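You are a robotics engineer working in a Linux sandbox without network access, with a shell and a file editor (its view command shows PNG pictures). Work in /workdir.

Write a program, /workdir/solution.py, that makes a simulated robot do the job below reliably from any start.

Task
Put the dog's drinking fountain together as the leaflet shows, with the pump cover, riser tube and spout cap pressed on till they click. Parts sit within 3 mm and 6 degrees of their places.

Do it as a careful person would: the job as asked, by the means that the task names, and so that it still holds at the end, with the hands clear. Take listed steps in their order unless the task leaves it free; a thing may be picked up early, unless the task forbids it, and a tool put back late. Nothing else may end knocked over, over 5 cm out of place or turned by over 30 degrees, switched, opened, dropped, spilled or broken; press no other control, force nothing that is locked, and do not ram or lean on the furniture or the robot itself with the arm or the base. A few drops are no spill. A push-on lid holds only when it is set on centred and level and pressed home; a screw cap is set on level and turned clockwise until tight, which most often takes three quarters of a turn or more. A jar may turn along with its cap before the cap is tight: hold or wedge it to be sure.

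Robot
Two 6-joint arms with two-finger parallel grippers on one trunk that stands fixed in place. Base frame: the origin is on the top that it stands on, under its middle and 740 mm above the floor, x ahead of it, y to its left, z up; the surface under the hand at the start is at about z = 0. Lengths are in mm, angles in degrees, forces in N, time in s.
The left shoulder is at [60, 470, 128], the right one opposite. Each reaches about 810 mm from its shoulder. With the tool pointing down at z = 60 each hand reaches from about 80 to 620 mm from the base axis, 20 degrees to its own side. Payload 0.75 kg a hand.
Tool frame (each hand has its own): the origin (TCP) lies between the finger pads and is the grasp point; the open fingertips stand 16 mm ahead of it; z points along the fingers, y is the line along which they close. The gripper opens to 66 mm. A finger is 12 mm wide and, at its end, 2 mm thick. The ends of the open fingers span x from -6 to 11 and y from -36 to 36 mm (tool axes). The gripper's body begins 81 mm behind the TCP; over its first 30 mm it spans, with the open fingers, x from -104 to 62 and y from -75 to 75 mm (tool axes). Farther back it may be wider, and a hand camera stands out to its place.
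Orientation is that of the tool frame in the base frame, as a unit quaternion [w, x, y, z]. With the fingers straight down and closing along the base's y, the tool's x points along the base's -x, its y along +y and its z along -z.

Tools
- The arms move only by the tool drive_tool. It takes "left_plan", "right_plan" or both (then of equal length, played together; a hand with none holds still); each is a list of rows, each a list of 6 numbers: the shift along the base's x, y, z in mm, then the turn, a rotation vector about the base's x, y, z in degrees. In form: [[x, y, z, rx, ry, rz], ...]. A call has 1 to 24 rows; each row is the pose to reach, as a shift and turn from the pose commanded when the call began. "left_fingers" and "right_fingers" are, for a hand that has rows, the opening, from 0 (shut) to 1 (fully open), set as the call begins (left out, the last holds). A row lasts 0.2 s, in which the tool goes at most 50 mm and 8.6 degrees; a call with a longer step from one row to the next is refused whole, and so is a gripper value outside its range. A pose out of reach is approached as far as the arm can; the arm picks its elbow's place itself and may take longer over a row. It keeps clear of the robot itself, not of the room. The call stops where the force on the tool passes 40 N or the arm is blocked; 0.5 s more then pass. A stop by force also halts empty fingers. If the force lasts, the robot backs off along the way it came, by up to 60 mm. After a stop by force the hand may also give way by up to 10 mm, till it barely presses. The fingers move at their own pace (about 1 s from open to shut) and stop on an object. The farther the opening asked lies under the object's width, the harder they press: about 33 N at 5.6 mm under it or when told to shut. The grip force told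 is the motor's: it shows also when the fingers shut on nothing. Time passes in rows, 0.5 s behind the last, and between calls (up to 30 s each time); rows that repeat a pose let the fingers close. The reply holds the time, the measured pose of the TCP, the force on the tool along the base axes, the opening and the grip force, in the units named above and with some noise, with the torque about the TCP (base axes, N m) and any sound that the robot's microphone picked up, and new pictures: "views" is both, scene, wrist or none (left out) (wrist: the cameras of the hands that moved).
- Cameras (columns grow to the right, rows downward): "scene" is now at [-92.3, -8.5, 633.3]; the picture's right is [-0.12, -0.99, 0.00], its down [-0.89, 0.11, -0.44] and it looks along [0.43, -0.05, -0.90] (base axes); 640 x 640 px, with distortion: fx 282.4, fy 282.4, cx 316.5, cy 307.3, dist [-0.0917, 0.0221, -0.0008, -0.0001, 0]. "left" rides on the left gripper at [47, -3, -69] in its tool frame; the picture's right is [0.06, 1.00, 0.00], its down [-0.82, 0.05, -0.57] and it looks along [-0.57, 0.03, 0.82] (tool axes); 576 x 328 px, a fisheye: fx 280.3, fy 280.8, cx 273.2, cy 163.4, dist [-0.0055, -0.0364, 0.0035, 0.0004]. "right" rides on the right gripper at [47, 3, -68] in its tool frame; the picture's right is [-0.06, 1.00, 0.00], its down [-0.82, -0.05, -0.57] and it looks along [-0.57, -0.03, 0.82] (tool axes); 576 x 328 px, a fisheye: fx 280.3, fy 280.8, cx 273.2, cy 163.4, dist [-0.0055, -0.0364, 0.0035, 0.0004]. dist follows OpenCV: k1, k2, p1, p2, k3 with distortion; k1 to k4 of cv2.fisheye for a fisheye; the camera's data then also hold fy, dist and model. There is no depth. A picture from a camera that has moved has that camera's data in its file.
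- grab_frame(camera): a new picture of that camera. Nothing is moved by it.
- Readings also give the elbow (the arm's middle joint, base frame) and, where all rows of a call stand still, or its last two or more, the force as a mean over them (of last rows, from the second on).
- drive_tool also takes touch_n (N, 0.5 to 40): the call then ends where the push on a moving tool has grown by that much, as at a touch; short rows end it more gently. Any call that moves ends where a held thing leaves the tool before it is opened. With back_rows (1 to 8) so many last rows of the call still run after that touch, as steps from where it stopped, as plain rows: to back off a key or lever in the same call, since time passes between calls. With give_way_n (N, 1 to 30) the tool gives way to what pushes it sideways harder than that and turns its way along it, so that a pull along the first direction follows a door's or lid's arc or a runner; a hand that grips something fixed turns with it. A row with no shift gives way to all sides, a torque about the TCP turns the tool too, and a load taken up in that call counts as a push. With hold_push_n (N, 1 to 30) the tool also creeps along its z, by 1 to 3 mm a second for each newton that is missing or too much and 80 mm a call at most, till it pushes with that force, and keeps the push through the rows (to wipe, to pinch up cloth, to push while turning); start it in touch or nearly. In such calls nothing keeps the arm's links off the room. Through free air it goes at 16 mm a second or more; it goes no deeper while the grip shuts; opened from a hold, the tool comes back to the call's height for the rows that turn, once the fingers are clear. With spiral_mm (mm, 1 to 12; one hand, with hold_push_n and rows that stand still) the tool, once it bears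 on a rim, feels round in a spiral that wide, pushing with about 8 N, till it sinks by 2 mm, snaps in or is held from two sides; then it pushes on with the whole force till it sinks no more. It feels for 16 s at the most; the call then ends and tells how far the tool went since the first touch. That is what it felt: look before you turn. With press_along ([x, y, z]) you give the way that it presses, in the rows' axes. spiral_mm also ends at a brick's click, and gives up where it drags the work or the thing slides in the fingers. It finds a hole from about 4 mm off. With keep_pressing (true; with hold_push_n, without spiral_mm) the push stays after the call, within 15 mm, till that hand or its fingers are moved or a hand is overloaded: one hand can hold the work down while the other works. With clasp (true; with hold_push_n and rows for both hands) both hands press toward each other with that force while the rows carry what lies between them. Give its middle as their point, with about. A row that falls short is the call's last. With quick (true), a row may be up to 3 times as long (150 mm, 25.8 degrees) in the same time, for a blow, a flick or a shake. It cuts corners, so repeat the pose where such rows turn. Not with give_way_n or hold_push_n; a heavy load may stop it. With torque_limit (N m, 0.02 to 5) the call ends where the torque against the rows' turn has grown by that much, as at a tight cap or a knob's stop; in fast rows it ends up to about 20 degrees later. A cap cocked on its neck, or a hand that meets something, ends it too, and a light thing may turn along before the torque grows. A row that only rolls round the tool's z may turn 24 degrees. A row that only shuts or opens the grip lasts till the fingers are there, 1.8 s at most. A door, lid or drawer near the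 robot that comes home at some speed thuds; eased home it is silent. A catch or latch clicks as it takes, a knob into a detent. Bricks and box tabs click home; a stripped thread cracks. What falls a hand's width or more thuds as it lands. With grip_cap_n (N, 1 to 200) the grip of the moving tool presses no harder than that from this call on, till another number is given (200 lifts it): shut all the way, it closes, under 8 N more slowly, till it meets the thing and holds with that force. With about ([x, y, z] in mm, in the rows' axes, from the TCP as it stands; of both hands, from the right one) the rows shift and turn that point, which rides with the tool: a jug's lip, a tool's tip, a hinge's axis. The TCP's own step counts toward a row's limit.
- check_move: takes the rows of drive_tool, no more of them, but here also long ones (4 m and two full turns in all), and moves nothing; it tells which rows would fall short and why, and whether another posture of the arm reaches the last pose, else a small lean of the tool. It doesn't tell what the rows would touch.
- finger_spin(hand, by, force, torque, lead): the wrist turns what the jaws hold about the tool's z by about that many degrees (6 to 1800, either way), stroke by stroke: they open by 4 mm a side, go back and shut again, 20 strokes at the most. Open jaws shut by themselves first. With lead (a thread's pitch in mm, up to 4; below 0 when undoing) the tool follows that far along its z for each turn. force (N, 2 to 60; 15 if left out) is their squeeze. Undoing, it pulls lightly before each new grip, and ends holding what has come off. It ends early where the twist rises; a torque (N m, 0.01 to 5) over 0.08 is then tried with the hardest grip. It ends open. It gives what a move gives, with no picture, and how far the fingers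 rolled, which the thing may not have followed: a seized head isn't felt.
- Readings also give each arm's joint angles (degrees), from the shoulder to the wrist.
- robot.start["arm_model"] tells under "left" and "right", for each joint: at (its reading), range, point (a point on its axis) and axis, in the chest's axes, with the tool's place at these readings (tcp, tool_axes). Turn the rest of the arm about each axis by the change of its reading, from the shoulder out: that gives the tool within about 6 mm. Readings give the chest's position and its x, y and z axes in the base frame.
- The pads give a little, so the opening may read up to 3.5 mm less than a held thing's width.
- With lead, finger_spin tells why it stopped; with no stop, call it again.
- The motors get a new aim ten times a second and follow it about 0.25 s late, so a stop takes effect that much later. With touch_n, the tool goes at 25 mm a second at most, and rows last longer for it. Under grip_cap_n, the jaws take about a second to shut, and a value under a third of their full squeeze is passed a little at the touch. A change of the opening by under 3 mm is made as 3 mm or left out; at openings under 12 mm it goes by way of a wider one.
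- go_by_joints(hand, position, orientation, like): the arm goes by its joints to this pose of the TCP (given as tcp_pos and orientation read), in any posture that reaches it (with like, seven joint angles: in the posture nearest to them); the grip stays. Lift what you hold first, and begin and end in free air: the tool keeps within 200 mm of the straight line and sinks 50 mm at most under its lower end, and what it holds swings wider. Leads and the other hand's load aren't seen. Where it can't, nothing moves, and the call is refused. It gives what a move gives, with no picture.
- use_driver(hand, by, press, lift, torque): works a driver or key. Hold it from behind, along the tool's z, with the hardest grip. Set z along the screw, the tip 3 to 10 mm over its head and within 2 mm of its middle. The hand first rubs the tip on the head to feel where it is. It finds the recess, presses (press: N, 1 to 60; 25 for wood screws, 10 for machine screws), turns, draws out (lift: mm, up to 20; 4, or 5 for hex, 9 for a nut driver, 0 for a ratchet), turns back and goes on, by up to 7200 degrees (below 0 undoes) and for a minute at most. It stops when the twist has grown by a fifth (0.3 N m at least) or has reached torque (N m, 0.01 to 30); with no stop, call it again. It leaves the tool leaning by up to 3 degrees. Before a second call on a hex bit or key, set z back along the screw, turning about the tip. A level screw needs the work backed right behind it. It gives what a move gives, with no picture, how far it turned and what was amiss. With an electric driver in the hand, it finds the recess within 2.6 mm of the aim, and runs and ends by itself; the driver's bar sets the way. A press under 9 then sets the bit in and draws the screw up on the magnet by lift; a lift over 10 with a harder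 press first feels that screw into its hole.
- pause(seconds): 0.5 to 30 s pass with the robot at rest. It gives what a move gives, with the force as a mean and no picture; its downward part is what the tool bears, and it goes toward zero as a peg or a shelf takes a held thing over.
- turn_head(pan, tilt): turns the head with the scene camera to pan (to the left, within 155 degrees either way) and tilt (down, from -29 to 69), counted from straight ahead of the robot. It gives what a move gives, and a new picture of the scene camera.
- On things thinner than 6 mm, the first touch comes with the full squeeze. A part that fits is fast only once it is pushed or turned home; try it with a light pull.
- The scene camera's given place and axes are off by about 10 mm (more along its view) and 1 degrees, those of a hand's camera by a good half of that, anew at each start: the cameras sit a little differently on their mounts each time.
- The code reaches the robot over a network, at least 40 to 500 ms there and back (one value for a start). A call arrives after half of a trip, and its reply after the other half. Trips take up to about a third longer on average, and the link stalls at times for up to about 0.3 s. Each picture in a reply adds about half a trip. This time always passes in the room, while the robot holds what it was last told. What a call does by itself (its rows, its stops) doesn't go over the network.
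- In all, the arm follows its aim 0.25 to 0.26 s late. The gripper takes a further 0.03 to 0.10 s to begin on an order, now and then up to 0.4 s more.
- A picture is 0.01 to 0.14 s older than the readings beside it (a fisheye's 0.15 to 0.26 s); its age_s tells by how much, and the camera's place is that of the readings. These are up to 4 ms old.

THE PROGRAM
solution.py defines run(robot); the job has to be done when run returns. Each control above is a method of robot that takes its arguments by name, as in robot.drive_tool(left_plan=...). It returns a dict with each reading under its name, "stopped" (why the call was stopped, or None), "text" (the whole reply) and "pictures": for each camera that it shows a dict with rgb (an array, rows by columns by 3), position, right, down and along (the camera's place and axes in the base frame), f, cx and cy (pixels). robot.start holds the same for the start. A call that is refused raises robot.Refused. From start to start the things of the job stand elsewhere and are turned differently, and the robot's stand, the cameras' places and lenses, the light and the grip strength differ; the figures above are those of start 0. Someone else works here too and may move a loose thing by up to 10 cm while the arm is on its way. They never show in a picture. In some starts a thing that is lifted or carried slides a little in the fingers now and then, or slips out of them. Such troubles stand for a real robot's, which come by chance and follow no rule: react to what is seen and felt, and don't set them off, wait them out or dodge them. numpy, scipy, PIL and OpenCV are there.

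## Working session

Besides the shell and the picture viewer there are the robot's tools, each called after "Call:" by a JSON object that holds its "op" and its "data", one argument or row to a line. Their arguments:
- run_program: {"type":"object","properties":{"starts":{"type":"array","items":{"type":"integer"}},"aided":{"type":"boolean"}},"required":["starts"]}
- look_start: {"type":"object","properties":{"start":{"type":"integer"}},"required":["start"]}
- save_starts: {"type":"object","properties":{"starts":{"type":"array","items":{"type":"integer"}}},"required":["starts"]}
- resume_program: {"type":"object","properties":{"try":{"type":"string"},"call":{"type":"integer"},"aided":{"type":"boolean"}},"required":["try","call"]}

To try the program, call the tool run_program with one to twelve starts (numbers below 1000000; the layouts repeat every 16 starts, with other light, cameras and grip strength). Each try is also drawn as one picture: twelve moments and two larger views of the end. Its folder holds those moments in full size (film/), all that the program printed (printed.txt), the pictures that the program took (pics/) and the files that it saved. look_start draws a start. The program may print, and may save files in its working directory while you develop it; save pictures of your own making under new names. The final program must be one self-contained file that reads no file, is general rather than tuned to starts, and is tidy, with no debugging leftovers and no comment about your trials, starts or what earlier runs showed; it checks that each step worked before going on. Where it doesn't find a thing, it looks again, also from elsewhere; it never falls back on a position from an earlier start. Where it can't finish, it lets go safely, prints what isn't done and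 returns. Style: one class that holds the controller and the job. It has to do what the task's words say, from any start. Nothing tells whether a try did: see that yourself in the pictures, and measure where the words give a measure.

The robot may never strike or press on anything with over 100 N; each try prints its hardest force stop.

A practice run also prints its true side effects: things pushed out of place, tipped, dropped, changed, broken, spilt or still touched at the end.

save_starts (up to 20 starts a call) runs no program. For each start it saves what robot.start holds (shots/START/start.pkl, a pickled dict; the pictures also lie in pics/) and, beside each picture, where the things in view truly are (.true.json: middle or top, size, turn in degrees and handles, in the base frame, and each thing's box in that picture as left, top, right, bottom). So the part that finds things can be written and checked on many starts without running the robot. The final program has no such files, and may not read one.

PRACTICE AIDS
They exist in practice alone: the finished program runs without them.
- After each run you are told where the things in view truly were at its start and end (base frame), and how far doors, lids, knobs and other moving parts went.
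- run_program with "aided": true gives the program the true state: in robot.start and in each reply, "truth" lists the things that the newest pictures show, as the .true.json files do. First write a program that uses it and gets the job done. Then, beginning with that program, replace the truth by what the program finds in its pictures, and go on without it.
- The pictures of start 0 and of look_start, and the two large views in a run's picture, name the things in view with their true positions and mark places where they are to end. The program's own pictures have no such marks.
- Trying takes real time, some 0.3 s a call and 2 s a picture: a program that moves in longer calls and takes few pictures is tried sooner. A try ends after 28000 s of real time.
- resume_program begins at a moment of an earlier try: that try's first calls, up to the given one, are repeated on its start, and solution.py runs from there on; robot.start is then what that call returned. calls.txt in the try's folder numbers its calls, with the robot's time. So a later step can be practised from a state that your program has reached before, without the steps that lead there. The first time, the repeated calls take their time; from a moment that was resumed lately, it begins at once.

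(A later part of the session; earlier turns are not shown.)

```bash
cd /workdir; cat src/d_map.py
```

```text
# ------------------------------------------------------------------------------ the job

CELL = 4.0
TABLE = np.stack(np.meshgrid(np.arange(-120, 780, CELL), np.arange(-720, 720, CELL), indexing="ij"), -1)
# Where the right hand looks at the table from: x, y, z, yaw, tilt.  The left hand mirrors it.
SURVEY = [(300, -300, 230, 60, 10), (430, -270, 230, 90, 0), (330, -240, 200, 100, -10),
          (140, -250, 220, 80, 0), (200, -300, 230, -10, 0), (260, -420, 230, 10, 0)]
PARKING = (250, -470, 220, 0, 0)
YAWS, TILTS = np.arange(0.0, 360, 5), np.arange(-55.0, 56, 5)
# The line from a hand's camera that passes just under its fingertips.
SIGHT = unit(np.array([-0.33, 0.0, 1.0]))
SAFE_GAP, RELAY_COST, ATTEMPTS = 22.0, 4.0, 20
# The merit from which a part that was looked for is taken as found.
SURE = 8.0


def lift_off(part):
    """How far above its grip the open hand is clear of a part and has a good view of it."""
    return max(part.height - part.grip_height + 18, 40)


def entry_height(step):
    """How far above its seat a part is clear of the fountain."""
    return max(BASIN.height - step.seat, step.depth) + 14


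def carry(picks, puts, further=0.0):
    """The cheapest pair of stances with the same hand and the same grip."""
    plans = [SimpleNamespace(cost=pick.cost + puts[grip].cost + further, pick=pick, put=puts[grip])
             for grip, pick in picks.items() if grip in puts]
    return min(plans, key=lambda plan: plan.cost, default=SimpleNamespace(cost=np.inf))


def station(hand, x, y, z, yaw, tilt):
    side = 1 if hand == "right" else -1
    return np.array([x, side * y, z], float), facing(side * yaw, tilt)


def given_pose(picture):
    left, _, right = np.linalg.svd(np.c_[picture["right"], picture["down"], picture["along"]])
    return np.array(picture["position"], float), left @ right


def new_thing(part, pose):
    """A part at rest.  While it stands upright, every sighting refines its place."""
    return SimpleNamespace(part=part, position=pose[0], rotation=pose[1], expected=pose[0], seated=False,
                           spread=np.array([40, 40, 2.0 if pose[0][2] else 0.05]))


def pose_of(thing):
    return thing.position, thing.rotation


def extent(thing):
    """The column that a thing takes up: x, y, radius, top."""
    part, axis = thing.part, thing.rotation[:, 2]
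    half, slant = part.height / 2, np.hypot(axis[0], axis[1])
    x, y, z = thing.position + half * axis
    return x, y, np.hypot(part.radius, slant * half), z + abs(axis[2]) * half + slant * part.radius


def levelled(part, pose, like, eye):
    """A pose slid along the line of sight, to bring the part's waist nearly as high as in another pose.

    The flatter that line and the sharper the part's outline, the more its measured distance counts.
    """
    waist, wanted = [place + part.waist * axes[:, 2] - eye for place, axes in (pose, like)]
    ray, sharpness = unit(waist), 0.1 / (0.1 + part.rough)
    return pose[0] + ray * (wanted[2] - waist[2]) * ray[2] / (ray[2] ** 2 + sharpness ** 2), pose[1]


def reversed_pose(part, pose):
    """A part's pose with its two ends swapped."""
    return compose(pose, (part.height * UP, spin(1, 180)))


def level_shifts(reach, step):
    """A grid of shifts along the table."""
    steps = np.arange(-(reach // step), reach // step + 1) * step
    shifts = np.stack(np.meshgrid(steps, steps, [0.0]), -1).reshape(-1, 3)
    return shifts[aside(shifts) <= reach]


def aside(offset):
    """The length of an offset's level part."""
    return np.hypot(offset[..., 0], offset[..., 1])


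class Mishap(Exception):
    """Something did not go as planned."""


class FountainJob:
    """The controller and the job."""

    def __init__(self, robot):
        self.robot, self.troubles = robot, (Mishap, robot.Refused, ValueError)
        self.reply, self.readings = robot.start, dict(robot.start)
        self.errors = {camera: np.zeros(20) for camera in HANDS + ("scene",)}
        self.mount = {hand: relative(self.read_pose(hand), given_pose(robot.start["pictures"][hand]))
                      for hand in HANDS}
        self.command = {hand: self.joints(hand) for hand in HANDS}
        self.load, self.parked = dict.fromkeys(HANDS), dict.fromkeys(HANDS, False)
        self.things, self.sightings, self.leaflet = [], [], None
        self.pocket, self.lost, self.blocked = np.array([POCKET_OFFSET, 0, 0]), None, []
        self.clicks, self.done, self.random = 0, 0, np.random.default_rng(0)
        self.recent, self.missed, self.misfits, self.fallen = [], [], [], False

    # ---- readings and pictures

    def take(self, reply):
        """Keep a reply's readings, and count the push fits that snap home or pop off."""
        self.reply = reply
        self.readings.update(reply)
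        heard = str(reply.get("heard"))
        self.clicks = max(self.clicks + heard.count("snap") + heard.count("click") - heard.count("pop"), 0)
        return reply

    def read_pose(self, hand):
        w, x, y, z = self.readings[hand + "_orientation"]
        return (np.array(self.readings[hand + "_tcp_pos"], float),
                Rotation.from_quat([x, y, z, w]).as_matrix())

    def joints(self, hand):
        return joints_for(hand, self.read_pose(hand))

    def tool(self, hand):
        return true_tool_pose(hand, self.joints(hand), self.errors[hand])

    def opening(self, hand):
        return self.readings[hand + "_opening"]

    def push(self, hand):
        return self.readings[hand + "_force"][2]

    def shot(self, camera, reply):
        """A reply's picture with all that is needed to place and search it."""
        lens = reply["pictures"][camera]
        shot = SimpleNamespace(camera=camera, lens=lens, rgb=lens["rgb"], tone=tone_of(lens["rgb"]))
        if camera == "scene":
            position, rotation = given_pose(lens)
            shot.state, shot.opening = np.r_[position, rotation.ravel()], None
        else:
            shot.state, shot.opening = self.joints(camera), self.opening(camera)
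        return self.mask(shot)

    def mask(self, shot):
        shot.open = open_view(shot.lens, shot.rgb.shape, self.mount.get(shot.camera), shot.opening)
        shot.colours = colours_of(shot.rgb, shot.open)
        shot.filled = tone_of(fill_vanes(shot.rgb, shot.colours["red"] * shot.open))
        return shot

    def camera_poses(self, camera, states, errors):
        if camera == "scene":
            given = states[..., :3], states[..., 3:].reshape(states.shape[:-1] + (3, 3))
            return compose(given, (errors[14:17], turn(errors[17:])))
        return compose(true_tool_pose(camera, states, errors), self.mount[camera])

    def eye(self, shot):
        return self.camera_poses(shot.camera, shot.state, self.errors[shot.camera])

    # ---- the map of the table

    def calibrate(self):
        """Fit the errors of arms and cameras, and the places of the things, to all sightings."""
        things = list({id(seen.thing): seen.thing for seen in self.sightings}.values())
        column = {id(thing): 60 + 3 * i for i, thing in enumerate(things)}
        spread = np.concatenate([ARM_SPREAD, ARM_SPREAD, HEAD_SPREAD] + [t.spread for t in things])
        for tolerance in (400, 100, 12, 12, 12):
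            now = np.concatenate(list(self.errors.values()) + [t.position - t.expected for t in things])
            normal, push = np.diag(spread ** -2), -now / spread ** 2
            for i, camera in enumerate(self.errors):
                group = [seen for seen in self.sightings if seen.camera == camera]
                for seen, miss, slopes in zip(group, *self.misses(camera, group)):
                    first = column[id(seen.thing)]
                    index = np.r_[20 * i:20 * i + 20, first:first + 3]
                    weighted = slopes.T / (1 + miss @ miss / tolerance)
                    normal[np.ix_(index, index)] += weighted @ slopes
                    push[index] -= weighted @ miss
            change = np.linalg.solve(normal, push)
            for camera, step in zip(self.errors, change[:60].reshape(3, 20)):
                self.errors[camera] = self.errors[camera] + step
            for thing, step in zip(things, change[60:].reshape(-1, 3)):
                thing.position = thing.position + step

    def misses(self, camera, group):
        """How far one camera's sightings lie from the map, in their spreads, and the slopes."""
        if not group:
            return [], []
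        states, places, positions, rotations, roots, offsets = map(np.array, zip(
            *[(s.state, s.thing.position, *s.fit.pose, s.fit.root, s.fit.offset) for s in group]))

        def miss(change):
            eyes, axes = self.camera_poses(camera, states, self.errors[camera] + change[:20])
            poses = np.einsum("nji,nj->ni", axes, places + change[20:] - eyes), axes.swapaxes(1, 2)
            return np.einsum("nij,nj->ni", roots, pose_change((positions, rotations), poses) - offsets)

        now = miss(np.zeros(23))
        return now, np.stack([(miss(1e-3 * step) - now) * 1e3 for step in np.eye(23)], -1)

    def screens(self, shot, ignoring=None):
        """The things that may hide others in a picture, posed in its camera's frame."""
        eye = self.eye(shot)
        poses = [(t.part, relative(eye, pose_of(t))) for t in self.things if t is not ignoring]
        load = self.load.get(shot.camera)
        if load is not None and load is not ignoring:
            poses.append((load.part, relative(self.mount[shot.camera], load.pose)))
        return poses

    def evidence(self, shots, part):
        """For each cell of the table, how much the pictures look as if the part stood there."""
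        radius, bottom, top = part.core
        span = int((radius + 22) / CELL)
        distance = CELL * np.hypot(*np.mgrid[-span:span + 1, -span:span + 1])
        kernels = [distance <= radius, (distance > radius + 10) & (distance <= radius + 22)]
        kernels = [(kernel / kernel.sum()).astype(np.float32) for kernel in kernels]
        coloured, visible = np.zeros((2,) + TABLE.shape[:2], np.float32)
        for shot in shots:
            position, rotation = self.eye(shot)
            for height in (bottom, top):
                cells = np.dstack([TABLE, np.full(TABLE.shape[:2], height)])
                pixels = project(shot.lens, ((cells - position) @ rotation).astype(np.float32))
                weight = sample(shot.open, pixels) * self.unscreened(position, cells, part)
                coloured += weight * (sample(shot.colours[part.colour], pixels) > 127)
                visible += weight
        core, ring = [cv2.filter2D(coloured, -1, kernel) / (cv2.filter2D(visible, -1, kernel) + 0.3)
                      for kernel in kernels]
        return (core - ring) * self.standing_room(TABLE, 0.6 * part.radius)

    def unscreened(self, eye, points, part):
        """Which points are not hidden behind the basin or the leaflet."""
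        rays, clear = eye - points, np.ones(points.shape[:-1], bool)
        for basin in self.find_all(BASIN) if part is not BASIN else []:
            offset = basin.position[:2] - points[..., :2]
            share = np.clip((offset * rays[..., :2]).sum(-1) / ((rays[..., :2] ** 2).sum(-1) + 1e-6),
                            0, (BASIN.height - points[..., 2]) / rays[..., 2])
            clear &= np.linalg.norm(offset - share[..., None] * rays[..., :2], axis=-1) > BASIN.radius
        if self.leaflet is not None:
            for share in np.linspace(0.0, 0.7, 8):
                clear &= self.leaflet_distance(points + share * rays) > 0
        return clear

    def leaflet_distance(self, points):
        x, y, z = np.moveaxis((points - self.leaflet[0]) @ self.leaflet[1], -1, 0)
        slope = np.radians(LEAFLET_LEAN)
        return np.maximum.reduce([z * np.sin(slope) - x * np.cos(slope), x - LEAFLET_DEPTH,
                                  np.abs(y) - LEAFLET_WIDTH / 2, z - LEAFLET_HEIGHT])

    def ground(self, places):
        """The height of what a part would rest on at these places: the table, or a wide part."""
        return np.max([(aside(places - thing.position) < thing.part.radius - 6)
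                       * (thing.position[2] + FLOORS[thing.part.name])
                       for thing in self.things if thing.part.wide], 0)

    def standing_room(self, places, room):
        """Which places (x, y) are on the table and have this much room from all that is known."""
        free = (np.abs(places[..., 0] - 340) < 370) & (np.abs(places[..., 1]) < 620)
        for x, y, radius, _ in [*COLUMNS, *map(extent, self.things)]:
            free &= np.hypot(places[..., 0] - x, places[..., 1] - y) > radius + room
        if self.leaflet is not None:
            free &= self.leaflet_distance(np.insert(places, 2, 0, axis=-1)) > room
        return free

    def candidates(self, shots, part, count):
        """The likeliest places of a part on the table, with their evidence."""
        evidence, found = self.evidence(shots, part), []
        while len(found) < count and evidence.max() > 0.1:
            place = TABLE[np.unravel_index(evidence.argmax(), evidence.shape)]
            found.append((np.r_[place, 0.0], evidence.max()))
            evidence[np.linalg.norm(TABLE - place, axis=2) < part.radius + 20] = 0
        return found

    def shows(self, shot, thing):
        """Whether a picture should show enough of a thing to measure it."""
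        pose = relative(self.eye(shot), pose_of(thing))
        points, _, share = visible_outline(shot, thing.part, pose, self.screens(shot, thing))
        return share > 0.3 or (thing.part.wide and len(points) > 70 and aside(pose[0]) < 150)

    def sight(self, shot, thing, reach=5.0, doubt=0.7, least_colour=0.15):
        """Measure a thing in a picture, within reach of its place and doubt of its axis."""
        if not self.shows(shot, thing):
            return None
        eye, screens = self.eye(shot), self.screens(shot, thing)
        spread = np.diag([reach ** 2] * 3 + [doubt ** 2] * 2)
        spread[:3, :3] -= np.outer(eye[1][2], eye[1][2]) * max(reach ** 2 - (3 * doubt) ** 2, 0)
        for part in (BASIN, RIM) if thing.part is BASIN else (thing.part,):
            fit = fit_outline(shot, part, relative(eye, pose_of(thing)), screens, reach,
                              np.linalg.inv(spread), rough=doubt > 2)
            if not fit or fit.support < 0.48 - 0.12 * part.rough:
                continue
            # Other parts hide the colour of a wide one, and so does the basin's shade.
            if part.wide or fit.colour >= least_colour or fit.support > 0.72:
                pose = compose(eye, fit.pose)
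                return SimpleNamespace(camera=shot.camera, state=shot.state, thing=thing, fit=fit,
                                       pose=pose, level=levelled(part, pose, pose_of(thing), eye[0]))
        return None

    def find_all(self, part):
        return [thing for thing in self.things if thing.part is part]

    def in_basin(self, places):
        return aside(places - self.find_all(BASIN)[0].position) < BASIN.radius - 6

    def fountain(self):
        """The basin and what is in it."""
        return [thing for thing in self.things
                if thing.part is BASIN or (self.in_basin(thing.position) and thing.position[2] > 1)]

    def wide_parts(self):
        """The parts that tell where the fountain is, from the bottom up."""
        return self.find_all(BASIN) + [thing for thing in self.things if thing.seated and thing.part.wide]

    def forget(self, thing):
        self.things = [other for other in self.things if other is not thing]

    def move(self, thing, position):
        """Note that a thing has moved sideways; the fountain moves as a whole."""
        shift = (position - thing.position) * [1, 1, 0]
        for thing in self.fountain() if thing.seated or thing.part is BASIN else [thing]:
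            before = SimpleNamespace(**vars(thing))
            for seen in self.sightings:
                seen.thing = before if seen.thing is thing else seen.thing
            thing.position, thing.expected = thing.position + shift, thing.expected + shift

    def observe(self, shot, thing):
        """Measure a thing in a new picture and refine the map by it.  Tell whether it is there."""
        tipped = lean(pose_of(thing)) > 1
        seen = self.sight(shot, thing, 5.0, 4.0 if tipped else 0.7)
        self.note("observe", thing, seen, shot)
        if seen and tipped:
            thing.position, thing.rotation = seen.level
        elif seen:
            if aside(seen.level[0] - thing.position) > (5 if thing.seated else 3):
                self.move(thing, seen.level[0])
            self.sightings.append(seen)
            self.calibrate()
        return seen is not None

    def discover(self, shots, part):
        """Put the best supported place of an upright part on the map, if there is one."""
        best = 0.0, None, []
        for place, evidence in self.candidates(shots, part, 4):
            thing = new_thing(part, upright(place))
            seen = [s for s in (self.sight(shot, thing, 12.0) for shot in shots) if s]
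            if seen:
                thing.position = np.median([s.pose[0] for s in seen], 0) * [1, 1, 0]
                seen = [s for s in seen if np.linalg.norm(s.pose[0] - thing.position) < 6]
                merit = evidence * sum(s.fit.support - 0.35 for s in seen)
                best = max(best, (merit, thing, seen), key=lambda entry: entry[0])
        if best[1] is not None:
            self.things.append(best[1])
            self.sightings += best[2]

    def likely_rests(self, shots, part, place, reach):
        """For each way to rest, the part's likeliest pose near a place; the best first."""
        places = place + level_shifts(reach, 2.0)
        places = places[self.leaflet_distance(places) > part.radius]
        for other in self.things:
            if other.part is part or (other.seated and not other.part.wide and len(self.wide_parts()) == 1):
                places = places[aside(places - other.position) > other.part.radius + 5]
            elif other.part.wide and not part.wide:
                # A hub or a socket looks much like a small part.
                places = places[aside(places - other.position) > 20]
        places[:, 2] = self.ground(places)
        eyes, middle, found = [self.eye(shot) for shot in shots], np.median(places, 0), []
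        for pitch, heading in part.rests[:1] if part.wide else part.rests:
            pose, merit = resting(part, middle, pitch, heading), 0
            for shot, eye in zip(shots, eyes):
                shifts, seen = (places - middle) @ eye[1], relative(eye, pose)
                core = project(shot.lens, core_points(part, seen) + shifts[:, None])
                merit = merit + (outline_merit(shot, part, seen, [], shifts, 2.0)
                                 + sample(shot.colours[part.colour], core).mean(1) / 128)
            found.append((merit.max(), (pose[0] + places[merit.argmax()] - middle, pose[1])))
        return [pose for _, pose in sorted(found, key=lambda entry: -entry[0])]

    def identify(self, shots, part, poses):
        """The part in that one of these poses which all pictures bear out best, with its merit."""
        found = []
        for pose in poses:
            thing, level = new_thing(part, pose), lean(pose) % 180 < 1
            seen = [self.sight(shot, thing, 5.0, 1.0 if level else 6.0) for shot in shots]
            if (not all(seen) or np.linalg.norm(seen[0].level[0] - seen[-1].level[0]) > 8
                    or (part.wide and max(s.fit.colour for s in seen) < 0.25)):
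                continue
            merit = sum((s.fit.support - 0.35) * (0.5 + s.fit.colour) * s.fit.length ** 0.5 for s in seen)
            self.note("guess", merit, pose, seen)
            if level:
                pose = np.r_[np.mean([s.level[0][:2] for s in seen], 0), pose[0][2]], pose[1]
            else:
                pose = changed(pose, np.mean([pose_change(pose, s.level) for s in seen], 0))
            found.append(thing := new_thing(part, pose))
            misled = sum(aside(np.subtract(extent(thing), other)) < 12 for other in self.missed)
            # Unless it has had a fall, a part most likely still stands upright.
            thing.merit = merit * (1.1 if lean(pose) < 1 else 1 if self.fallen else 0.75) / 2 ** misled
        return max(found, key=lambda thing: thing.merit, default=None)

    def find_pocket(self, shot):
        """Find a free pocket of the tray by the holes in its floor.  Tell whether there is one."""
        tray, eye, yaws = self.find_all(TRAY)[0], self.eye(shot), np.arange(0, 360, 0.25)
        holes = POCKET_HOLES + [POCKET_OFFSET, 0, POCKET_FLOOR]
        ring = np.array([(0, 0, 0), (3.8, 0, 0), (-3.8, 0, 0), (0, 3.8, 0), (0, -3.8, 0)])
        points = tray.position + (holes + ring[:, None])[:, None] @ spin(2, yaws).swapaxes(1, 2)
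        pixels = project(shot.lens, (points - eye[0]) @ eye[1])
        values, shown = sample(shot.tone[..., 1].copy(), pixels), sample(shot.open, pixels).min(0)
        merit = (np.clip(values[1:].min(0) - values[0], 0, 20) * shown).sum(1)
        self.note("pocket", yaws[merit.argmax()], merit.max(), np.roll(merit, 720)[merit.argmax()], np.median(merit))
        if merit.max() < 60:
            return False
        self.pocket = spin(2, yaws[merit.argmax()])[:, 0] * POCKET_OFFSET
        for other in self.find_all(FILTER):
            if other.seated:
                other.position = tray.position - self.pocket + POCKET_FLOOR * UP
        return True

    def find_leaflet(self, shots):
        """Place the leaflet by its pale margin: roughly in the last picture, finely in all."""
        slope = np.array([np.tan(np.radians(LEAFLET_LEAN)), 0, 1])
        inside = [(0, y, 0) + 5 * slope for y in np.linspace(-200, 200, 21)]
        outside = [(-7, y, 0) for y in np.linspace(-200, 200, 21)]
        for side in (-1, 1):
            for height in np.linspace(10, 130, 8):
                inside.append((0, side * (LEAFLET_WIDTH / 2 - 5), 0) + height * slope)
                outside.append((0, side * (LEAFLET_WIDTH / 2 + 7), 0) + height * slope)
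        middle = np.array([540.0, 0, 0])
        for group, reach, step in ((shots[-1:], (160, 400), 4), (shots, (20, 20), 2)):
            shifts = np.meshgrid(*[np.arange(-r, r + 1, step) for r in reach], [0])
            places, best = middle + np.stack(shifts, -1).reshape(-1, 1, 3), -np.inf
            for yaw in np.arange(-12, 13, step / 2):
                merit, points = 0, places + np.vstack([inside, outside]) @ spin(2, yaw).T
                for shot in group:
                    position, rotation = self.eye(shot)
                    pixels = project(shot.lens, (points - position) @ rotation)
                    pale, dark = np.split(sample(shot.tone[..., 2].copy(), pixels), 2, 1)
                    shown = np.multiply(*np.split(sample(shot.open, pixels), 2, 1))
                    merit = merit + (np.clip(pale - dark, -30, 60) * shown).sum(1)
                if merit.max() > best:
                    best, middle = merit.max(), places[merit.argmax(), 0]
                    self.leaflet = middle, spin(2, yaw)

    def build_map(self, shots):
        """Calibrate on the big parts, each picture searched by itself; then find the rest."""
        self.things, self.leaflet = [], None
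        for hand in HANDS:
            own = [shot for shot in shots if shot.camera == hand]
            self.mount[hand] = fit_mount(own[0].lens, np.mean([shot.tone for shot in own], 0),
                                         self.mount[hand], own[-1].opening)
            for shot in own:
                self.mask(shot)
        for part in (BASIN, TRAY, LID):
            for place, _ in self.candidates(shots, part, 1):
                self.things.append(new_thing(part, upright(place)))
        for reach, doubt in ((45.0, 4.0), (20.0, 2.1), (6.0, 1.0)):
            seen = (self.sight(shot, thing, reach, doubt) for shot in shots for thing in self.things)
            self.sightings = [s for s in seen if s]
            self.calibrate()
        self.find_leaflet(shots)
        for part in (CAP, IMPELLER, FOAM, FILTER, FILTER, RISER, COVER, PUMP):
            self.discover(shots, part)
        self.calibrate()
```

```bash
cd /workdir; ls runs/030_start4303 | head -30; awk '/state .* foam/{p=1} p{print; n++} n>45{exit}' runs/030_start4303/mylog.txt | cut -c1-220; echo ------; awk '/state .* foam/{p=1} /state .* riser/{exit} p{print}' runs/030_start4606/mylog.txt | cut -c1-220
```

```text
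calls.txt
film
film.png
log.pkl
mylog.txt
pics
printed.txt
solution.py
state_159.pkl
state_208.pkl
state_29.pkl
state_68.pkl
steps.pkl
wall.pkl
[208] state 208 foam sleeve
[208] plan foam sleeve left tilts 15.0 15.0 yaws 315 290 roll 0.0 cost 6.06 
[225]   !! drive_tool {'stopped': 'stopped in row 2 (left hand): the held thing left the tool; the commanded pose is now the measured one', 'stopped in row 2 (left hand)': 'the held thing left the tool; the commanded pos
[226] grip [-0.9 -0.1 -1.6] 53.6
[240] aimed [-0.6 -0.  50.8] true [-1. -1. 49.  1.] Fz -1.3 true-est [-0.1 -0.6 -1.7]
[243] down [ 1.3 -0.8 43. ] true [ 1. -2. 41.  5.] Fz 9.1
[245] down [ 2.6 -1.3 42.7] true [ 2. -2. 41.  6.] Fz 10.6
[247] down [ 2.7 -1.  42.7] true [ 2. -1. 42.  3.] Fz 11.1
[250] load unseen (np.float64(0.28211009174311924), np.float64(0.2608695652173913))
[250] MISHAP the foam sleeve slipped out of the fingers
[267] inspect [288.2 -87.6   5.7] foam sleeve mid [300.9 -65.3  34.5] lean 86.91 head -61.69 true [296.5 -76.6  30.   44. ] [((3.8), 90, 120), ((3.6), 90, -45), ((3.0), 90, -60), ((2.7), 90, -30)]
[276] inspect [287.5 -87.6   5.7] foam sleeve mid [306.  -69.2  34.7] lean 90.04 head 150.51 true [296.5 -76.6  30.   44. ] [((6.1), 90, 150), ((5.3), 90, 135), ((5.1), 90, -30), ((4.8), 90, -120), ((3.7), 90, -135)]
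[282] MISHAP the foam sleeve cannot be reached
[293] inspect [319.  -76.6   5.7] foam sleeve mid [295.6 -58.3  34.9] lean 94.1 head 136.59 true [296.5 -76.6  30.   44. ] [((5.5), 90, 135), ((4.4), 90, -45), ((4.3), 90, -60), ((3.3), 90, -165), ((3.0), 90, 15)]
[302] inspect [287.5 -87.6   5.7] foam sleeve mid [301.  -64.2  34.7] lean 90.91 head 146.34 true [296.5 -76.6  30.   44. ] [((6.9), 90, 150), ((5.7), 90, -45), ((5.6), 90, 135)]
[308] MISHAP the foam sleeve cannot be reached
[319] inspect [313.5 -72.5   5.7] foam sleeve mid [288.5 -59.5  34.7] lean 91.64 head 148.55 true [296.5 -76.6  30.   44. ] [((3.5), 90, -30), ((2.8), 90, 120), ((2.5), 90, -105), ((2.4), 90, -45)]
[328] inspect [287.5 -87.6   5.7] foam sleeve mid [302.9 -62.9  34.5] lean 86.96 head 146.45 true [296.5 -76.6  30.   44. ] [((6.5), 90, 150), ((6.2), 90, -30), ((4.5), 90, 135), ((4.5), 90, 0)]
[334] MISHAP the foam sleeve cannot be reached
[345] inspect [315.4 -71.2   5.7] foam sleeve mid [308.6 -75.4  20.7] lean 0.0 head 0.0 true [296.5 -76.6  30.   44. ] [((3.4), 0, 0), ((2.5), 90, -30)]
[354] inspect [287.5 -87.6   5.7] foam sleeve mid [304.8 -63.   34.9] lean 92.45 head 141.89 true [296.5 -76.6  30.   44. ] [((8.3), 90, -45), ((6.0), 90, 165), ((5.7), 90, 150)]
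[354] MISHAP the foam sleeve cannot be reached
[367] inspect [316.6 -72.3   5.7] foam sleeve mid [310.3 -73.   34.7] lean 85.07 head -146.77 true [296.5 -76.6  30.   44. ] [((3.7), 90, 30), ((3.1), 90, 105), ((3.0), 90, -75), ((2.9), 90, 135), ((2.9), 90, -135)]
[376] inspect [287.5 -87.6   5.7] foam sleeve mid [314.1 -47.9  34.8] lean 90.73 head 122.96 true [296.5 -76.6  30.   44. ] [((3.6), 90, 120)]
[431] inspect [287.5 -87.6   5.7] foam sleeve mid [290.2 -58.1  34.7] lean 93.53 head 139.52 true [296.5 -76.6  30.   44. ] [((5.6), 90, 135), ((5.1), 90, -30), ((4.8), 90, -15), ((4.7), 90, -45), ((3.2), 90, 120)]
[442] inspect [496.4 312.2  11. ] foam sleeve NONE true [296.5 -76.6  30.   44. ] []
[452] inspect [ 364.3 -488.7    3.2] foam sleeve NONE true [296.5 -76.6  30.   44. ] []
[452] MISHAP the foam sleeve cannot be reached
[465] inspect [301.6 -67.8   5.7] foam sleeve mid [289.2 -62.6  34.9] lean 88.99 head 148.91 true [296.5 -76.6  30.   44. ] [((7.0), 90, -30), ((5.5), 90, 150), ((1.9), 90, -105), ((1.8), 0, 0)]
[473] inspect [287.5 -87.6   5.7] foam sleeve mid [296.9 -61.9  34.7] lean 92.65 head 153.41 true [296.5 -76.6  30.   44. ] [((4.8), 90, -30), ((4.8), 90, -45), ((4.5), 90, 165), ((4.2), 90, 150), ((3.6), 90, 135)]
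[478] MISHAP the foam sleeve cannot be reached
[489] inspect [302.  -70.4   5.7] foam sleeve mid [291.3 -61.8  34.7] lean 95.73 head 137.72 true [296.5 -76.6  30.   44. ] [((4.3), 90, 135), ((4.1), 90, -75), ((3.7), 90, 105), ((3.4), 90, -30), ((2.9), 90, 150)]
[497] inspect [287.5 -87.6   5.7] foam sleeve mid [294.7 -54.2  34.5] lean 88.06 head 138.54 true [296.5 -76.6  30.   44. ] [((7.3), 90, 135), ((6.6), 90, 150), ((5.9), 90, -30), ((5.8), 90, 165), ((5.3), 90, -45)]
[503] MISHAP the foam sleeve cannot be reached
[514] inspect [305.9 -64.1   5.7] foam sleeve mid [311.7 -86.7  20.8] lean 172.5 head 103.45 true [296.5 -76.6  30.   44. ] [((4.0), 180, 0), ((3.8), 90, -75), ((2.7), 90, -90)]
[523] inspect [287.5 -87.6   5.7] foam sleeve NONE true [296.5 -76.6  30.   44. ] []
[581] inspect [287.5 -87.6   5.7] foam sleeve mid [303.3 -69.6  34.7] lean 84.12 head 179.97 true [296.5 -76.6  30.   44. ] [((4.8), 90, 0), ((3.9), 90, 180), ((3.9), 90, 135), ((3.4), 90, 120), ((2.3), 90, -90)]
[591] inspect [496.4 312.2  11. ] foam sleeve NONE true [296.5 -76.6  30.   44. ] []
[601] inspect [ 364.4 -488.8    3.2] foam sleeve NONE true [296.5 -76.6  30.   44. ] []
[601] plan foam sleeve right tilts 0.0 5.0 yaws 360 120 roll 0.0 cost 38.64 relay [  96.5 -195.    29. ] lean 90
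[607] observe foam sleeve UNSEEN
[607] MISHAP the foam sleeve is not where it was
[620] inspect [318.2 -69.6   5.7] foam sleeve mid [325.9 -64.6  34.7] lean 93.93 head -166.1 true [324.5 -64.6  -5.   90. ] [((18.7), 90, 15), ((13.6), 90, -165), ((8.6), 90, 0), ((5.3), 90, 180), ((3.5), 90, 165)]
[620] plan foam sleeve right tilts 20.0 15.0 yaws 14 120 roll 0.0 cost 28.27 relay [  96.5 -195.    29. ] lean 90
[629] observe foam sleeve 0.8 [-3.2 -0.4  1.7]
[633]   !! drive_tool {'stopped': 'stopped in row 2 (right hand): the held thing left the tool; the commanded pose is now the measured one', 'stopped in row 2 (right hand)': 'the held thing left the tool; the commanded p
------
[233] state 233 foam sleeve
[233] plan foam sleeve left tilts 5.0 5.0 yaws 275 305 roll 0.0 cost 0.84 
[251]   !! drive_tool {'stopped': 'stopped in row 1 (left hand): the held thing left the tool; the commanded pose is now the measured one', 'stopped in row 1 (left hand)': 'the held thing left the tool; the commanded pos
[252] grip [ 0.  -0.3  0.4] 53.5
[266] aimed [ 0.4 -0.3 52.3] true [ 1.  0. 51.  0.] Fz 0.8 true-est [ 0.9  0.1 -0.9]
[269] down [ 0.7 -1.5 44. ] true [ 1. -1. 44.  1.] Fz 7.7
[275] down [ 0.5 -1.1 34.9] true [ 1. -1. 45.  1.] Fz 5.7
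[275] rests [ 0.5 -1.1 34.9] true [ 1. -1. 45.  1.] Fz 5.7
[279] placed foam sleeve [ 0.9 -0.   0.4] lean 1.48 sup 0.89 col 0.73 true [1. 0. 0. 0.]
```

```bash
cd /workdir; for d in runs/030_* runs/021_*; do echo "== $d"; awk '/state .* foam/{p=1} /state .* riser/{exit} p{print}' $d/mylog.txt | grep -E "grip|aimed|down|rests|placed|tips|MISHAP" | head -12 | cut -c1-170; done
```

```text
== runs/030_start2002
[276] grip [-1.2 -0.9 -0.8] 54.9
[312] grip [-0.7  0.1 -0.6] 54.9
[329] aimed [-0.7 -0.1 48.9] true [ 0.  0. 48.  1.] Fz 2.1 true-est [ 0.4  0.2 -0.4]
[334] down [-0.6  0.3 34.4] true [ 0.  1. 45.  1.] Fz 5.8
[334] rests [-0.6  0.3 34.4] true [ 0.  1. 45.  1.] Fz 5.8
[338] placed foam sleeve [-0.4 -0.8  0.7] lean 2.04 sup 0.79 col 0.93 true [-1.  0.  0.  0.]
== runs/030_start2101
[225] grip [-3.7 -0.5  2.9] 54.8
[241] aimed [-0.4 -1.5 48.2] true [ 0. -1. 49.  0.] Fz 2.5 true-est [ 0.3 -0.1  0.6]
[245] down [-0.   0.2 34.9] true [ 0.  0. 37.  1.] Fz 4.8
[245] rests [-0.   0.2 34.9] true [ 0.  0. 37.  1.] Fz 4.8
[249] placed foam sleeve [-0.4 -0.3  1.3] lean 0.32 sup 0.64 col 0.6 true [1. 1. 0. 0.]
== runs/030_start3055
[212] grip [-0.7 -0.1 -0.9] 54.1
[227] aimed [ 0.1  0.7 48.6] true [ 0.  0. 47.  0.] Fz -2.3 true-est [-0.1 -0.3 -2. ]
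[233] down [ 0.5  0.  34.3] true [ 0.  0. 34.  4.] Fz 0.4
[233] rests [ 0.5  0.  34.3] true [ 0.  0. 34.  4.] Fz 0.4
[237] placed foam sleeve [-0.2 -0.8  0.2] lean 3.25 sup 0.83 col 0.82 true [0. 1. 0. 0.]
[254] tips [-1.2 -0.   0.5] 4.0
[257] placed foam sleeve [-0.4 -0.1  0.2] lean 3.11 sup 0.91 col 0.78 true [0. 1. 0. 0.]
== runs/030_start4000
[319] grip [-0.   1.5 -0.5] 54.9
[333] aimed [-0.1  0.1 52.8] true [-1.  1. 52.  1.] Fz 3.5 true-est [-0.7  0.6 -0.8]
[338] down [-0.3  0.3 32.8] true [-1.  1. 32.  1.] Fz 4.5
[338] rests [-0.3  0.3 32.8] true [-1.  1. 32.  1.] Fz 4.5
[342] placed foam sleeve [-0.5 -0.1  0.4] lean 0.47 sup 0.95 col 0.75 true [0. 1. 0. 0.]
== runs/030_start4101
[266] grip [-0.6  0.2 -0.1] 55.0
[303] grip [-0.9 -0.3  1. ] 55.0
[317] aimed [-0.2 -0.3 50.8] true [ 1.  1. 50.  0.] Fz 4.1 true-est [ 1.   0.8 -0.6]
[321] down [-0.9 -0.4 33.7] true [ 0.  0. 34.  4.] Fz 2.0
[321] rests [-0.9 -0.4 33.7] true [ 0.  0. 34.  4.] Fz 2.0
[325] placed foam sleeve [-0.6 -0.3  0.5] lean 0.93 sup 0.82 col 0.75 true [0. 0. 0. 0.]
== runs/030_start4202
[201] grip [-1.3 -0.7 -2.3] 55.2
[216] aimed [-0.2 -0.4 49.5] true [ 0. -1. 48.  1.] Fz -0.4 true-est [-0.2 -0.4 -1.3]
[221] down [-0.6 -0.1 33.5] true [ 0. -1. 33.  2.] Fz 2.7
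[221] rests [-0.6 -0.1 33.5] true [ 0. -1. 33.  2.] Fz 2.7
[225] placed foam sleeve [-0.8  0.4  0.8] lean 0.43 sup 0.89 col 0.67 true [-1.  0.  0.  0.]
== runs/030_start4303
[226] grip [-0.9 -0.1 -1.6] 53.6
[240] aimed [-0.6 -0.  50.8] true [-1. -1. 49.  1.] Fz -1.3 true-est [-0.1 -0.6 -1.7]
[243] down [ 1.3 -0.8 43. ] true [ 1. -2. 41.  5.] Fz 9.1
[245] down [ 2.6 -1.3 42.7] true [ 2. -2. 41.  6.] Fz 10.6
[247] down [ 2.7 -1.  42.7] true [ 2. -1. 42.  3.] Fz 11.1
[250] MISHAP the foam sleeve slipped out of the fingers
[282] MISHAP the foam sleeve cannot be reached
[308] MISHAP the foam sleeve cannot be reached
[334] MISHAP the foam sleeve cannot be reached
[354] MISHAP the foam sleeve cannot be reached
[452] MISHAP the foam sleeve cannot be reached
[478] MISHAP the foam sleeve cannot be reached
== runs/030_start4404
[241] grip [1.1 0.8 0.9] 54.7
[275] grip [-0.3  0.9 -0. ] 55.2
[291] aimed [-0.9 -0.6 48.5] true [-2.  0. 49.  0.] Fz 0.5 true-est [-0.9  0.3  0.2]
[295] down [ 0.7  0.1 35.7] true [ 0.  0. 37.  1.] Fz 3.5
[295] rests [ 0.7  0.1 35.7] true [ 0.  0. 37.  1.] Fz 3.5
[299] placed foam sleeve [ 1.6  1.4 -0.4] lean 3.51 sup 0.8 col 0.69 true [0. 1. 0. 0.]
[315] tips [ 0.5 -0.4  0.2] 4.1
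[318] placed foam sleeve [ 0.5  1.8 -0.6] lean 4.13 sup 0.85 col 0.93 true [0. 0. 0. 0.]
== runs/030_start4505
[248] grip [-2.1  0.6 -1.2] 54.7
[264] aimed [-0.  -0.1 47.5] true [-1.  0. 47.  0.] Fz 3.7 true-est [-0.5  0.  -0.5]
[267] down [-0.6 -0.8 34.5] true [-1. -1. 36.  1.] Fz 4.9
[267] rests [-0.6 -0.8 34.5] true [-1. -1. 36.  1.] Fz 4.9
[271] placed foam sleeve [-0.4 -1.1  0.4] lean 0.27 sup 0.89 col 0.78 true [ 0. -1.  0.  0.]
== runs/030_start4606
[252] grip [ 0.  -0.3  0.4] 53.5
[266] aimed [ 0.4 -0.3 52.3] true [ 1.  0. 51.  0.] Fz 0.8 true-est [ 0.9  0.1 -0.9]
[269] down [ 0.7 -1.5 44. ] true [ 1. -1. 44.  1.] Fz 7.7
[275] down [ 0.5 -1.1 34.9] true [ 1. -1. 45.  1.] Fz 5.7
[275] rests [ 0.5 -1.1 34.9] true [ 1. -1. 45.  1.] Fz 5.7
[279] placed foam sleeve [ 0.9 -0.   0.4] lean 1.48 sup 0.89 col 0.73 true [1. 0. 0. 0.]
== runs/021_start2002
== runs/021_start2004
[243] grip [-1.4  0.4 -3.1] 54.8
[279] grip [-1.1 -0.  -4.7] 54.6
[294] aimed [-0.6  0.1 50.7] true [-1.  0. 51.  0.] Fz 4.6 true-est [-0.6  0.  -0. ]
[298] down [ 0.1 -0.  34.7] true [-1.  1. 34.  4.] Fz 4.9
[298] rests [ 0.1 -0.  34.7] true [-1.  1. 34.  4.] Fz 4.9
[302] placed foam sleeve [ 0.  -0.6  0.5] lean 0.31 sup 0.88 col 1.0 true [0. 0. 0. 0.]
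== runs/021_start2101
[297] MISHAP the foam sleeve is not where it was
[339] grip [ 0.1 -2.4 -3.4] 56.7
[347] MISHAP the foam sleeve has slid in the fingers
[374] grip [ 0.2 -1.3 -0.9] 54.0
[391] aimed [-0.8 -0.5 47.6] true [ 0.  0. 48.  0.] Fz 2.4 true-est [ 1.   0.4 -0.1]
[396] down [ 0.5  0.5 37. ] true [ 1.  2. 37. 11.] Fz 4.2
[396] rests [ 0.5  0.5 37. ] true [ 1.  2. 37. 11.] Fz 4.2
[400] placed foam sleeve [-0.5  3.4 -3.1] lean 4.43 sup 0.47 col 0.2 true [ 0.  3. 31. 13.]
[410] tips [ 0.9  1.7 32.6] 16.0
[427] tips [-0.9 -0.4  0.2] 2.9
[430] placed foam sleeve [-2.   0.3  1.1] lean 5.46 sup 0.7 col 0.82 true [1. 0. 0. 0.]
== runs/021_start2203
[186] grip [-0.4 -0.8 -0.3] 55.2
[202] aimed [ 1.2  0.5 48.7] true [ 1.  1. 49.  0.] Fz 0.3 true-est [ 0.   0.5 -0.1]
[205] down [-0.2  0.8 34.9] true [ 0.  1. 36.  1.] Fz 3.0
[205] rests [-0.2  0.8 34.9] true [ 0.  1. 36.  1.] Fz 3.0
[209] placed foam sleeve [0.  0.5 0.8] lean 0.51 sup 0.83 col 0.69 true [1. 0. 0. 0.]
== runs/021_start2307
[229] grip [ 0.2 -0.2 -0.7] 54.6
[246] aimed [-0.4 -0.1 49.1] true [ 0. -1. 48.  0.] Fz -0.5 true-est [ 0.7 -0.7 -1.3]
[252] down [-0.6  0.3 35.7] true [ 0.  0. 36.  3.] Fz 2.9
[252] rests [-0.6  0.3 35.7] true [ 0.  0. 36.  3.] Fz 2.9
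[256] placed foam sleeve [-0.9  0.3  0.8] lean 0.38 sup 0.79 col 0.69 true [0. 0. 0. 0.]
== runs/021_start2409
[256] grip [-3.5  1.3 -1.6] 56.6
[266] MISHAP the foam sleeve has slid in the fingers
[291] grip [-3.2 -1.   1.7] 55.5
[306] aimed [ 0.4 -0.3 52.3] true [ 0. -1. 53.  0.] Fz 3.2 true-est [-0.3 -0.8  1. ]
[310] down [ 0.9  0.4 35.8] true [ 0. -1. 36.  5.] Fz 4.6
[310] rests [ 0.9  0.4 35.8] true [ 0. -1. 36.  5.] Fz 4.6
[314] placed foam sleeve [-0.4 -0.1  0.1] lean 0.77 sup 0.8 col 0.67 true [0. 1. 0. 0.]
== runs/021_start2512
[227] grip [-1.  -0.  -0.6] 54.7
[240] aimed [ 0.  -0.1 50.9] true [ 0.  0. 50.  0.] Fz 1.6 true-est [ 0.1 -0.2 -1.1]
[246] down [-0.3  0.2 34.7] true [ 0.  0. 34.  5.] Fz 4.0
[246] rests [-0.3  0.2 34.7] true [ 0.  0. 34.  5.] Fz 4.0
[250] placed foam sleeve [-1.   1.4  0.8] lean 0.17 sup 0.85 col 0.94 true [0. 1. 0. 0.]
== runs/021_start2618
[190] grip [-1.  -1.6 -0.9] 54.2
[208] aimed [ 0.4 -0.2 51.4] true [ 0.  0. 51.  0.] Fz -2.7 true-est [ 0.   0.1 -0.3]
[213] down [-0.6  0.1 34.5] true [-2.  0. 35.  5.] Fz 2.5
[213] rests [-0.6  0.1 34.5] true [-2.  0. 35.  5.] Fz 2.5
[217] placed foam sleeve [-0.2 -0.1  0.7] lean 0.44 sup 0.92 col 0.73 true [0. 0. 0. 0.]
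== runs/021_start2721
[189] grip [-1.6 -0.6  0.1] 54.3
[207] aimed [ 0.7 -0.6 49.4] true [ 1. -1. 49.  1.] Fz 0.9 true-est [ 0.2  0.1 -0.9]
[213] down [-0.1  0.2 34.2] true [ 0.  1. 44.  1.] Fz 3.4
[213] rests [-0.1  0.2 34.2] true [ 0.  1. 44.  1.] Fz 3.4
[217] placed foam sleeve UNSEEN col 0.91 true [-1.  3. 30. 15.]
[227] tips [-0.  -1.2 35.6] 8.4
[249] tips [-0.8 -1.1 -0.1] 2.6
[252] placed foam sleeve [-1.5  0.3  0.4] lean 4.56 sup 0.75 col 0.78 true [1. 0. 0. 0.]
== runs/021_start2830
[223] grip [-1.3 -0.5 -0.9] 54.4
[239] aimed [ 0.   0.2 48.1] true [ 0.  0. 48.  0.] Fz 3.9 true-est [ 0.2  0.3 -0.1]
[243] down [ 0.3 -0.4 35.2] true [ 0.  0. 37.  1.] Fz 5.0
[243] rests [ 0.3 -0.4 35.2] true [ 0.  0. 37.  1.] Fz 5.0
[247] placed foam sleeve [ 0.6  0.6 -0.1] lean 2.76 sup 0.81 col 0.75 true [0. 0. 0. 0.]
== runs/021_start2941
[273] grip [ 1.2 -0.   0.2] 53.0
[290] aimed [-0.1  0.8 47.3] true [ 1.  0. 45.  0.] Fz 2.3 true-est [ 0.7 -0.8 -2. ]
[294] down [ 0.3 -0.9 34.7] true [ 1. -1. 29.  6.] Fz 3.7
[294] rests [ 0.3 -0.9 34.7] true [ 1. -1. 29.  6.] Fz 3.7
[298] placed foam sleeve [-1.2  0.8  0.9] lean 0.93 sup 0.91 col 0.79 true [0. 0. 0. 0.]
== runs/021_start3055
[214] grip [-0.5  0.3 -0.6] 56.6
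[220] MISHAP the foam sleeve slipped out of the fingers
[273] grip [-1.9  1.1 -1.7] 55.7
[288] MISHAP the foam sleeve has slid in the fingers
[321] grip [-1.   0.4 -0.8] 56.6
[329] MISHAP the foam sleeve has slid in the fingers
[361] grip [ 0.2 -0.4 -0.6] 54.1
[377] aimed [-0.5 -0.6 50.4] true [ 0. -1. 49.  1.] Fz -2.3 true-est [ 0.3  0.  -1.5]
[388] down [ 0.2 -1.2 35.9] true [ 0. -1. 41.  5.] Fz 11.6
[388] rests [ 0.2 -1.2 35.9] true [ 0. -1. 41.  5.] Fz 11.6
[392] placed foam sleeve [-0.3 -0.1  0.2] lean 0.7 sup 0.88 col 0.75 true [0. 0. 0. 0.]
```

```bash
cd /workdir; cat src/b_kin.py; grep -n "width\|grip_height\|squeeze\|waist" src/[c-f]_*.py | cut -c1-170
```

```text
# ------------------------------------------------------------------- poses and the arms

HANDS = ("left", "right")
SHOULDER = {"left": np.array([60.0, 470.0, 128.0]), "right": np.array([60.0, -470.0, 128.0])}
UPPER_ARM, FOREARM, HAND, ELBOW_KINK = 305.9, 300.0, 200.0, 11.3
JOINT_RANGE = np.array([(-160, -98, 34, -100, 12, -166), (160, 66, 170, 100, 122, 166)])
# Friction lets each joint trail its command by about PLAY; STIFFNESS is in N m a degree.
PLAY = np.array([0.15, 1.0, 0.75, 0.1, 0.3, 0.1])
STIFFNESS = np.array([0.75, 3.4, 3.3, 0.18, 0.65, 0.18])
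UP, FINGERTIPS = np.array([0.0, 0.0, 1.0]), np.array([2.5, 0.0, 13.0])
# Corners of a shut finger in the tool frame: the near edge's root and tip, the tip's
# inner corners, the far edge's root; then further points of its bulk.
FINGER = np.array([(16.8, 22.1, -30), (7.2, 3.1, 16), (7.2, -0.14, 16), (-2.15, -0.14, 16),
                   (-19.1, 4.6, -30), (-36, 6, -70), (20, 36, -42), (22, 46, -58)])
# Spread of an arm's errors: joint zeros, sag under gravity, base shift and lean, tool offset.
ARM_SPREAD = np.array([2.5] * 6 + [1.0] * 3 + [8.0] * 3 + [0.5] * 2 + [1.5] * 3 + [0.5] * 3)
HEAD_SPREAD = np.array([1e-3] * 14 + [10.0, 10.0, 20.0] + [1.2] * 3)


def turn(vector):
    """The matrix of a rotation vector."""
    return Rotation.from_rotvec(vector, degrees=True).as_matrix()


def turn_between(start, end):
    """The rotation vector that takes one orientation to another."""
    return Rotation.from_matrix(end @ start.T).as_rotvec(degrees=True)


def spin(axis, angles):
    """Rotation matrices about the x (0), y (1) or z (2) axis."""
    angles = np.radians(angles)
    i, j = (axis + 1) % 3, (axis + 2) % 3
    out = np.zeros(np.shape(angles) + (3, 3))
    out[..., axis, axis] = 1
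    out[..., i, i] = out[..., j, j] = np.cos(angles)
    out[..., j, i] = np.sin(angles)
    out[..., i, j] = -np.sin(angles)
    return out


def unit(vectors):
    return vectors / (np.linalg.norm(vectors, axis=-1, keepdims=True) + 1e-12)


def compose(outer, inner):
    return outer[0] + outer[1] @ inner[0], outer[1] @ inner[1]


def relative(frame, pose):
    return frame[1].T @ (pose[0] - frame[0]), frame[1].T @ pose[1]


def upright(position):
    return np.array(position, float), np.eye(3)


def raised(pose, height):
    return pose[0] + height * UP, pose[1]


def angle_between(first, second):
    return np.degrees(np.arccos(np.clip((unit(first) * unit(second)).sum(-1), -1, 1)))


def lean(pose):
    """The angle between a pose's z axis and the vertical."""
    return angle_between(pose[1][:, 2], UP)


def facing(yaw, tilt):
    """Fingers down, the camera looking towards yaw, the fingertips leaning that way by tilt."""
    return spin(2, yaw) @ spin(1, np.negative(tilt)) @ np.diag([-1.0, 1.0, -1.0])


def heading_of(vector):
    return np.degrees(np.arctan2(vector[1], vector[0]))


def joints_for(hand, pose):
    """The joint angles (..., 6) that give tool poses, with the arm stretched if too far."""
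    position, rotation = pose
    x, y, z = np.moveaxis(position - HAND * rotation[..., 2] - SHOULDER[hand], -1, 0)
    cosine = (x * x + y * y + z * z - UPPER_ARM ** 2 - FOREARM ** 2) / (2 * UPPER_ARM * FOREARM)
    bend = np.arccos(np.clip(cosine, -1, 1))
    rise = (np.arctan2(z, np.hypot(x, y))
            + np.arctan2(FOREARM * np.sin(bend), UPPER_ARM + FOREARM * np.cos(bend)))
    waist, bend, rise = np.degrees([np.arctan2(y, x), bend, rise])
    rest = (spin(2, waist) @ spin(1, bend - rise)).swapaxes(-1, -2) @ (rotation[..., ::-1] * [1, 1, -1])
    wrist = np.degrees([np.arctan2(rest[..., 1, 0], -rest[..., 2, 0]),
                        np.arccos(np.clip(rest[..., 0, 0], -1, 1)),
                        np.arctan2(rest[..., 0, 1], rest[..., 0, 2])])
    return np.stack([waist, 90 - rise - ELBOW_KINK, bend + ELBOW_KINK, *wrist], -1)


def within_range(joints):
    return ((joints > JOINT_RANGE[0]) & (joints < JOINT_RANGE[1])).all(-1)


def tool_pose(hand, joints):
    """The tool poses that joint angles (..., 6) give."""
    frame = spin(2, joints[..., 0]) @ spin(1, joints[..., 1] + ELBOW_KINK - 90)
    position = SHOULDER[hand] + UPPER_ARM * frame[..., 0]
    frame = frame @ spin(1, joints[..., 2] - ELBOW_KINK)
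    position = position + FOREARM * frame[..., 0]
    frame = frame @ spin(0, joints[..., 3]) @ spin(1, joints[..., 4]) @ spin(0, joints[..., 5])
    return position + HAND * frame[..., 0], frame[..., ::-1] * [-1, 1, 1]


def true_tool_pose(hand, joints, errors):
    """Where the fingers truly are at these joint readings, given the arm's errors."""
    upper = joints[..., 1] + ELBOW_KINK - 90
    fore = joints[..., 1] + joints[..., 2] - 90
    upper, fore, tool = np.cos(np.radians([upper, fore, fore + joints[..., 4]]))
    joints = joints + errors[:6]
    joints[..., 1] += errors[6] * (0.6 * upper + 0.35 * fore + 0.08 * tool)
    joints[..., 2] += errors[7] * (0.8 * fore + 0.2 * tool)
    joints[..., 4] += errors[8] * tool
    position, rotation = tool_pose(hand, joints)
    foot, stand = SHOULDER[hand] * [1, 1, 0], spin(0, errors[12]) @ spin(1, errors[13])
    pose = (position - foot) @ stand.T + foot + errors[9:12], stand @ rotation
    return compose(pose, (errors[14:17], turn(errors[17:])))


def body_points():
    """Points on the side of the gripper's body that faces the table, in the tool frame."""
    points = [(x, y, -81) for x in (-30, -14, 2, 18) for y in np.linspace(-75, 75, 9)]
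    points += [(x, y, z) for x in (-30, 18) for y in (-75, 75) for z in (-98, -115)]
    section = [(-104, -130), (-104, -92), (-85, -89), (-66, -86), (-48, -83),
               (35, -70), (45, -60), (62, -60), (62, -76), (62, -93), (62, -110)]
    points += [(x, y, z) for x, z in section for y in (-26, 0, 26)]
    points += [(45 * np.cos(a), 45 * np.sin(a), z) for a in np.arange(8) * np.pi / 4
               for z in (-160, -225)]
    return np.array(points, float)


def finger_points(opening):
    """Points along the outer edges of both fingers and on their carriages, in the tool frame."""
    edges = (FINGER[1], FINGER[0]), (FINGER[3] + [0, 3, 0], FINGER[4] + [0, 12, 0])
    points = [tip + np.outer(np.linspace(0, 1.5, 7), root - tip) for tip, root in edges]
    points = np.vstack(points + [(-22, 38, -72), (0, 40, -72)]) + [0, opening / 2, 0]
    return np.vstack([points, points * [1, -1, 1]])


def resting(part, place, pitch, heading):
    """The pose of a part that rests with its waist above a place, tipped by pitch towards heading."""
    rotation = spin(2, heading) @ spin(1, pitch)
    lowest = (part.profile @ [-abs(rotation[2, 0]), rotation[2, 2]]).min()
    return place - part.waist * rotation[:, 2] * [1, 1, 0] - lowest * UP, rotation


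def grip_pose(part, pose, yaw, tilt, turning=False, roll=0.0):
    """The tool poses that hold a part with this pose, by its waist if it is to be turned over."""
    rotation, slant = facing(yaw, tilt) @ spin(0, roll), np.radians(tilt)
    height = part.grip_height + 3 * np.cos(slant) + 4.7 * np.abs(np.sin(slant))
    height = np.where(turning, part.waist, height)
    return pose[0] + np.multiply.outer(height, pose[1][:, 2]) - rotation @ FINGERTIPS, rotation

src/c_vision.py:229:    width = max(1.0, 0.7 * step * shot.lens["f"] / np.linalg.norm(pose[0])) * normals
src/c_vision.py:231:    contrast = np.linalg.norm(sample(tone, pixels + width) - sample(tone, pixels - width), axis=2)
src/d_map.py:19:    return max(part.height - part.grip_height + 18, 40)
src/d_map.py:63:    """A pose slid along the line of sight, to bring the part's waist nearly as high as in another pose.
src/d_map.py:67:    waist, wanted = [place + part.waist * axes[:, 2] - eye for place, axes in (pose, like)]
src/d_map.py:68:    ray, sharpness = unit(waist), 0.1 / (0.1 + part.rough)
src/d_map.py:69:    return pose[0] + ray * (wanted[2] - waist[2]) * ray[2] / (ray[2] ** 2 + sharpness ** 2), pose[1]
src/e_motion.py:345:                gap[usable] = self.clearance(hand, joints[usable], min(part.width + 24, 66),
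src/e_motion.py:346:                                             over=pose[0] + part.waist * pose[1][:, 2])
src/e_motion.py:398:            for roll in (-15.0, 15.0) if part.grip_height > 20 else ():
src/f_job.py:155:            if load.part.squeeze and not (fit and fit.colour > 0.3):
src/f_job.py:171:        return (np.linalg.norm(shift + (turned[:, 2] - UP) * load.part.grip_height) > 7
src/f_job.py:172:                or self.opening(hand) < load.part.width - 6)
src/f_job.py:189:        self.set_fingers(hand, part.width + 24)
src/f_job.py:204:        self.set_fingers(hand, part.squeeze)
src/f_job.py:205:        if part.squeeze:
src/f_job.py:211:        if abs(self.opening(hand) - part.width + 1.5) > 5:
src/f_job.py:213:            self.set_fingers(hand, part.width + 24)
src/f_job.py:240:            if self.set_fingers(hand, part.width + 14):
```

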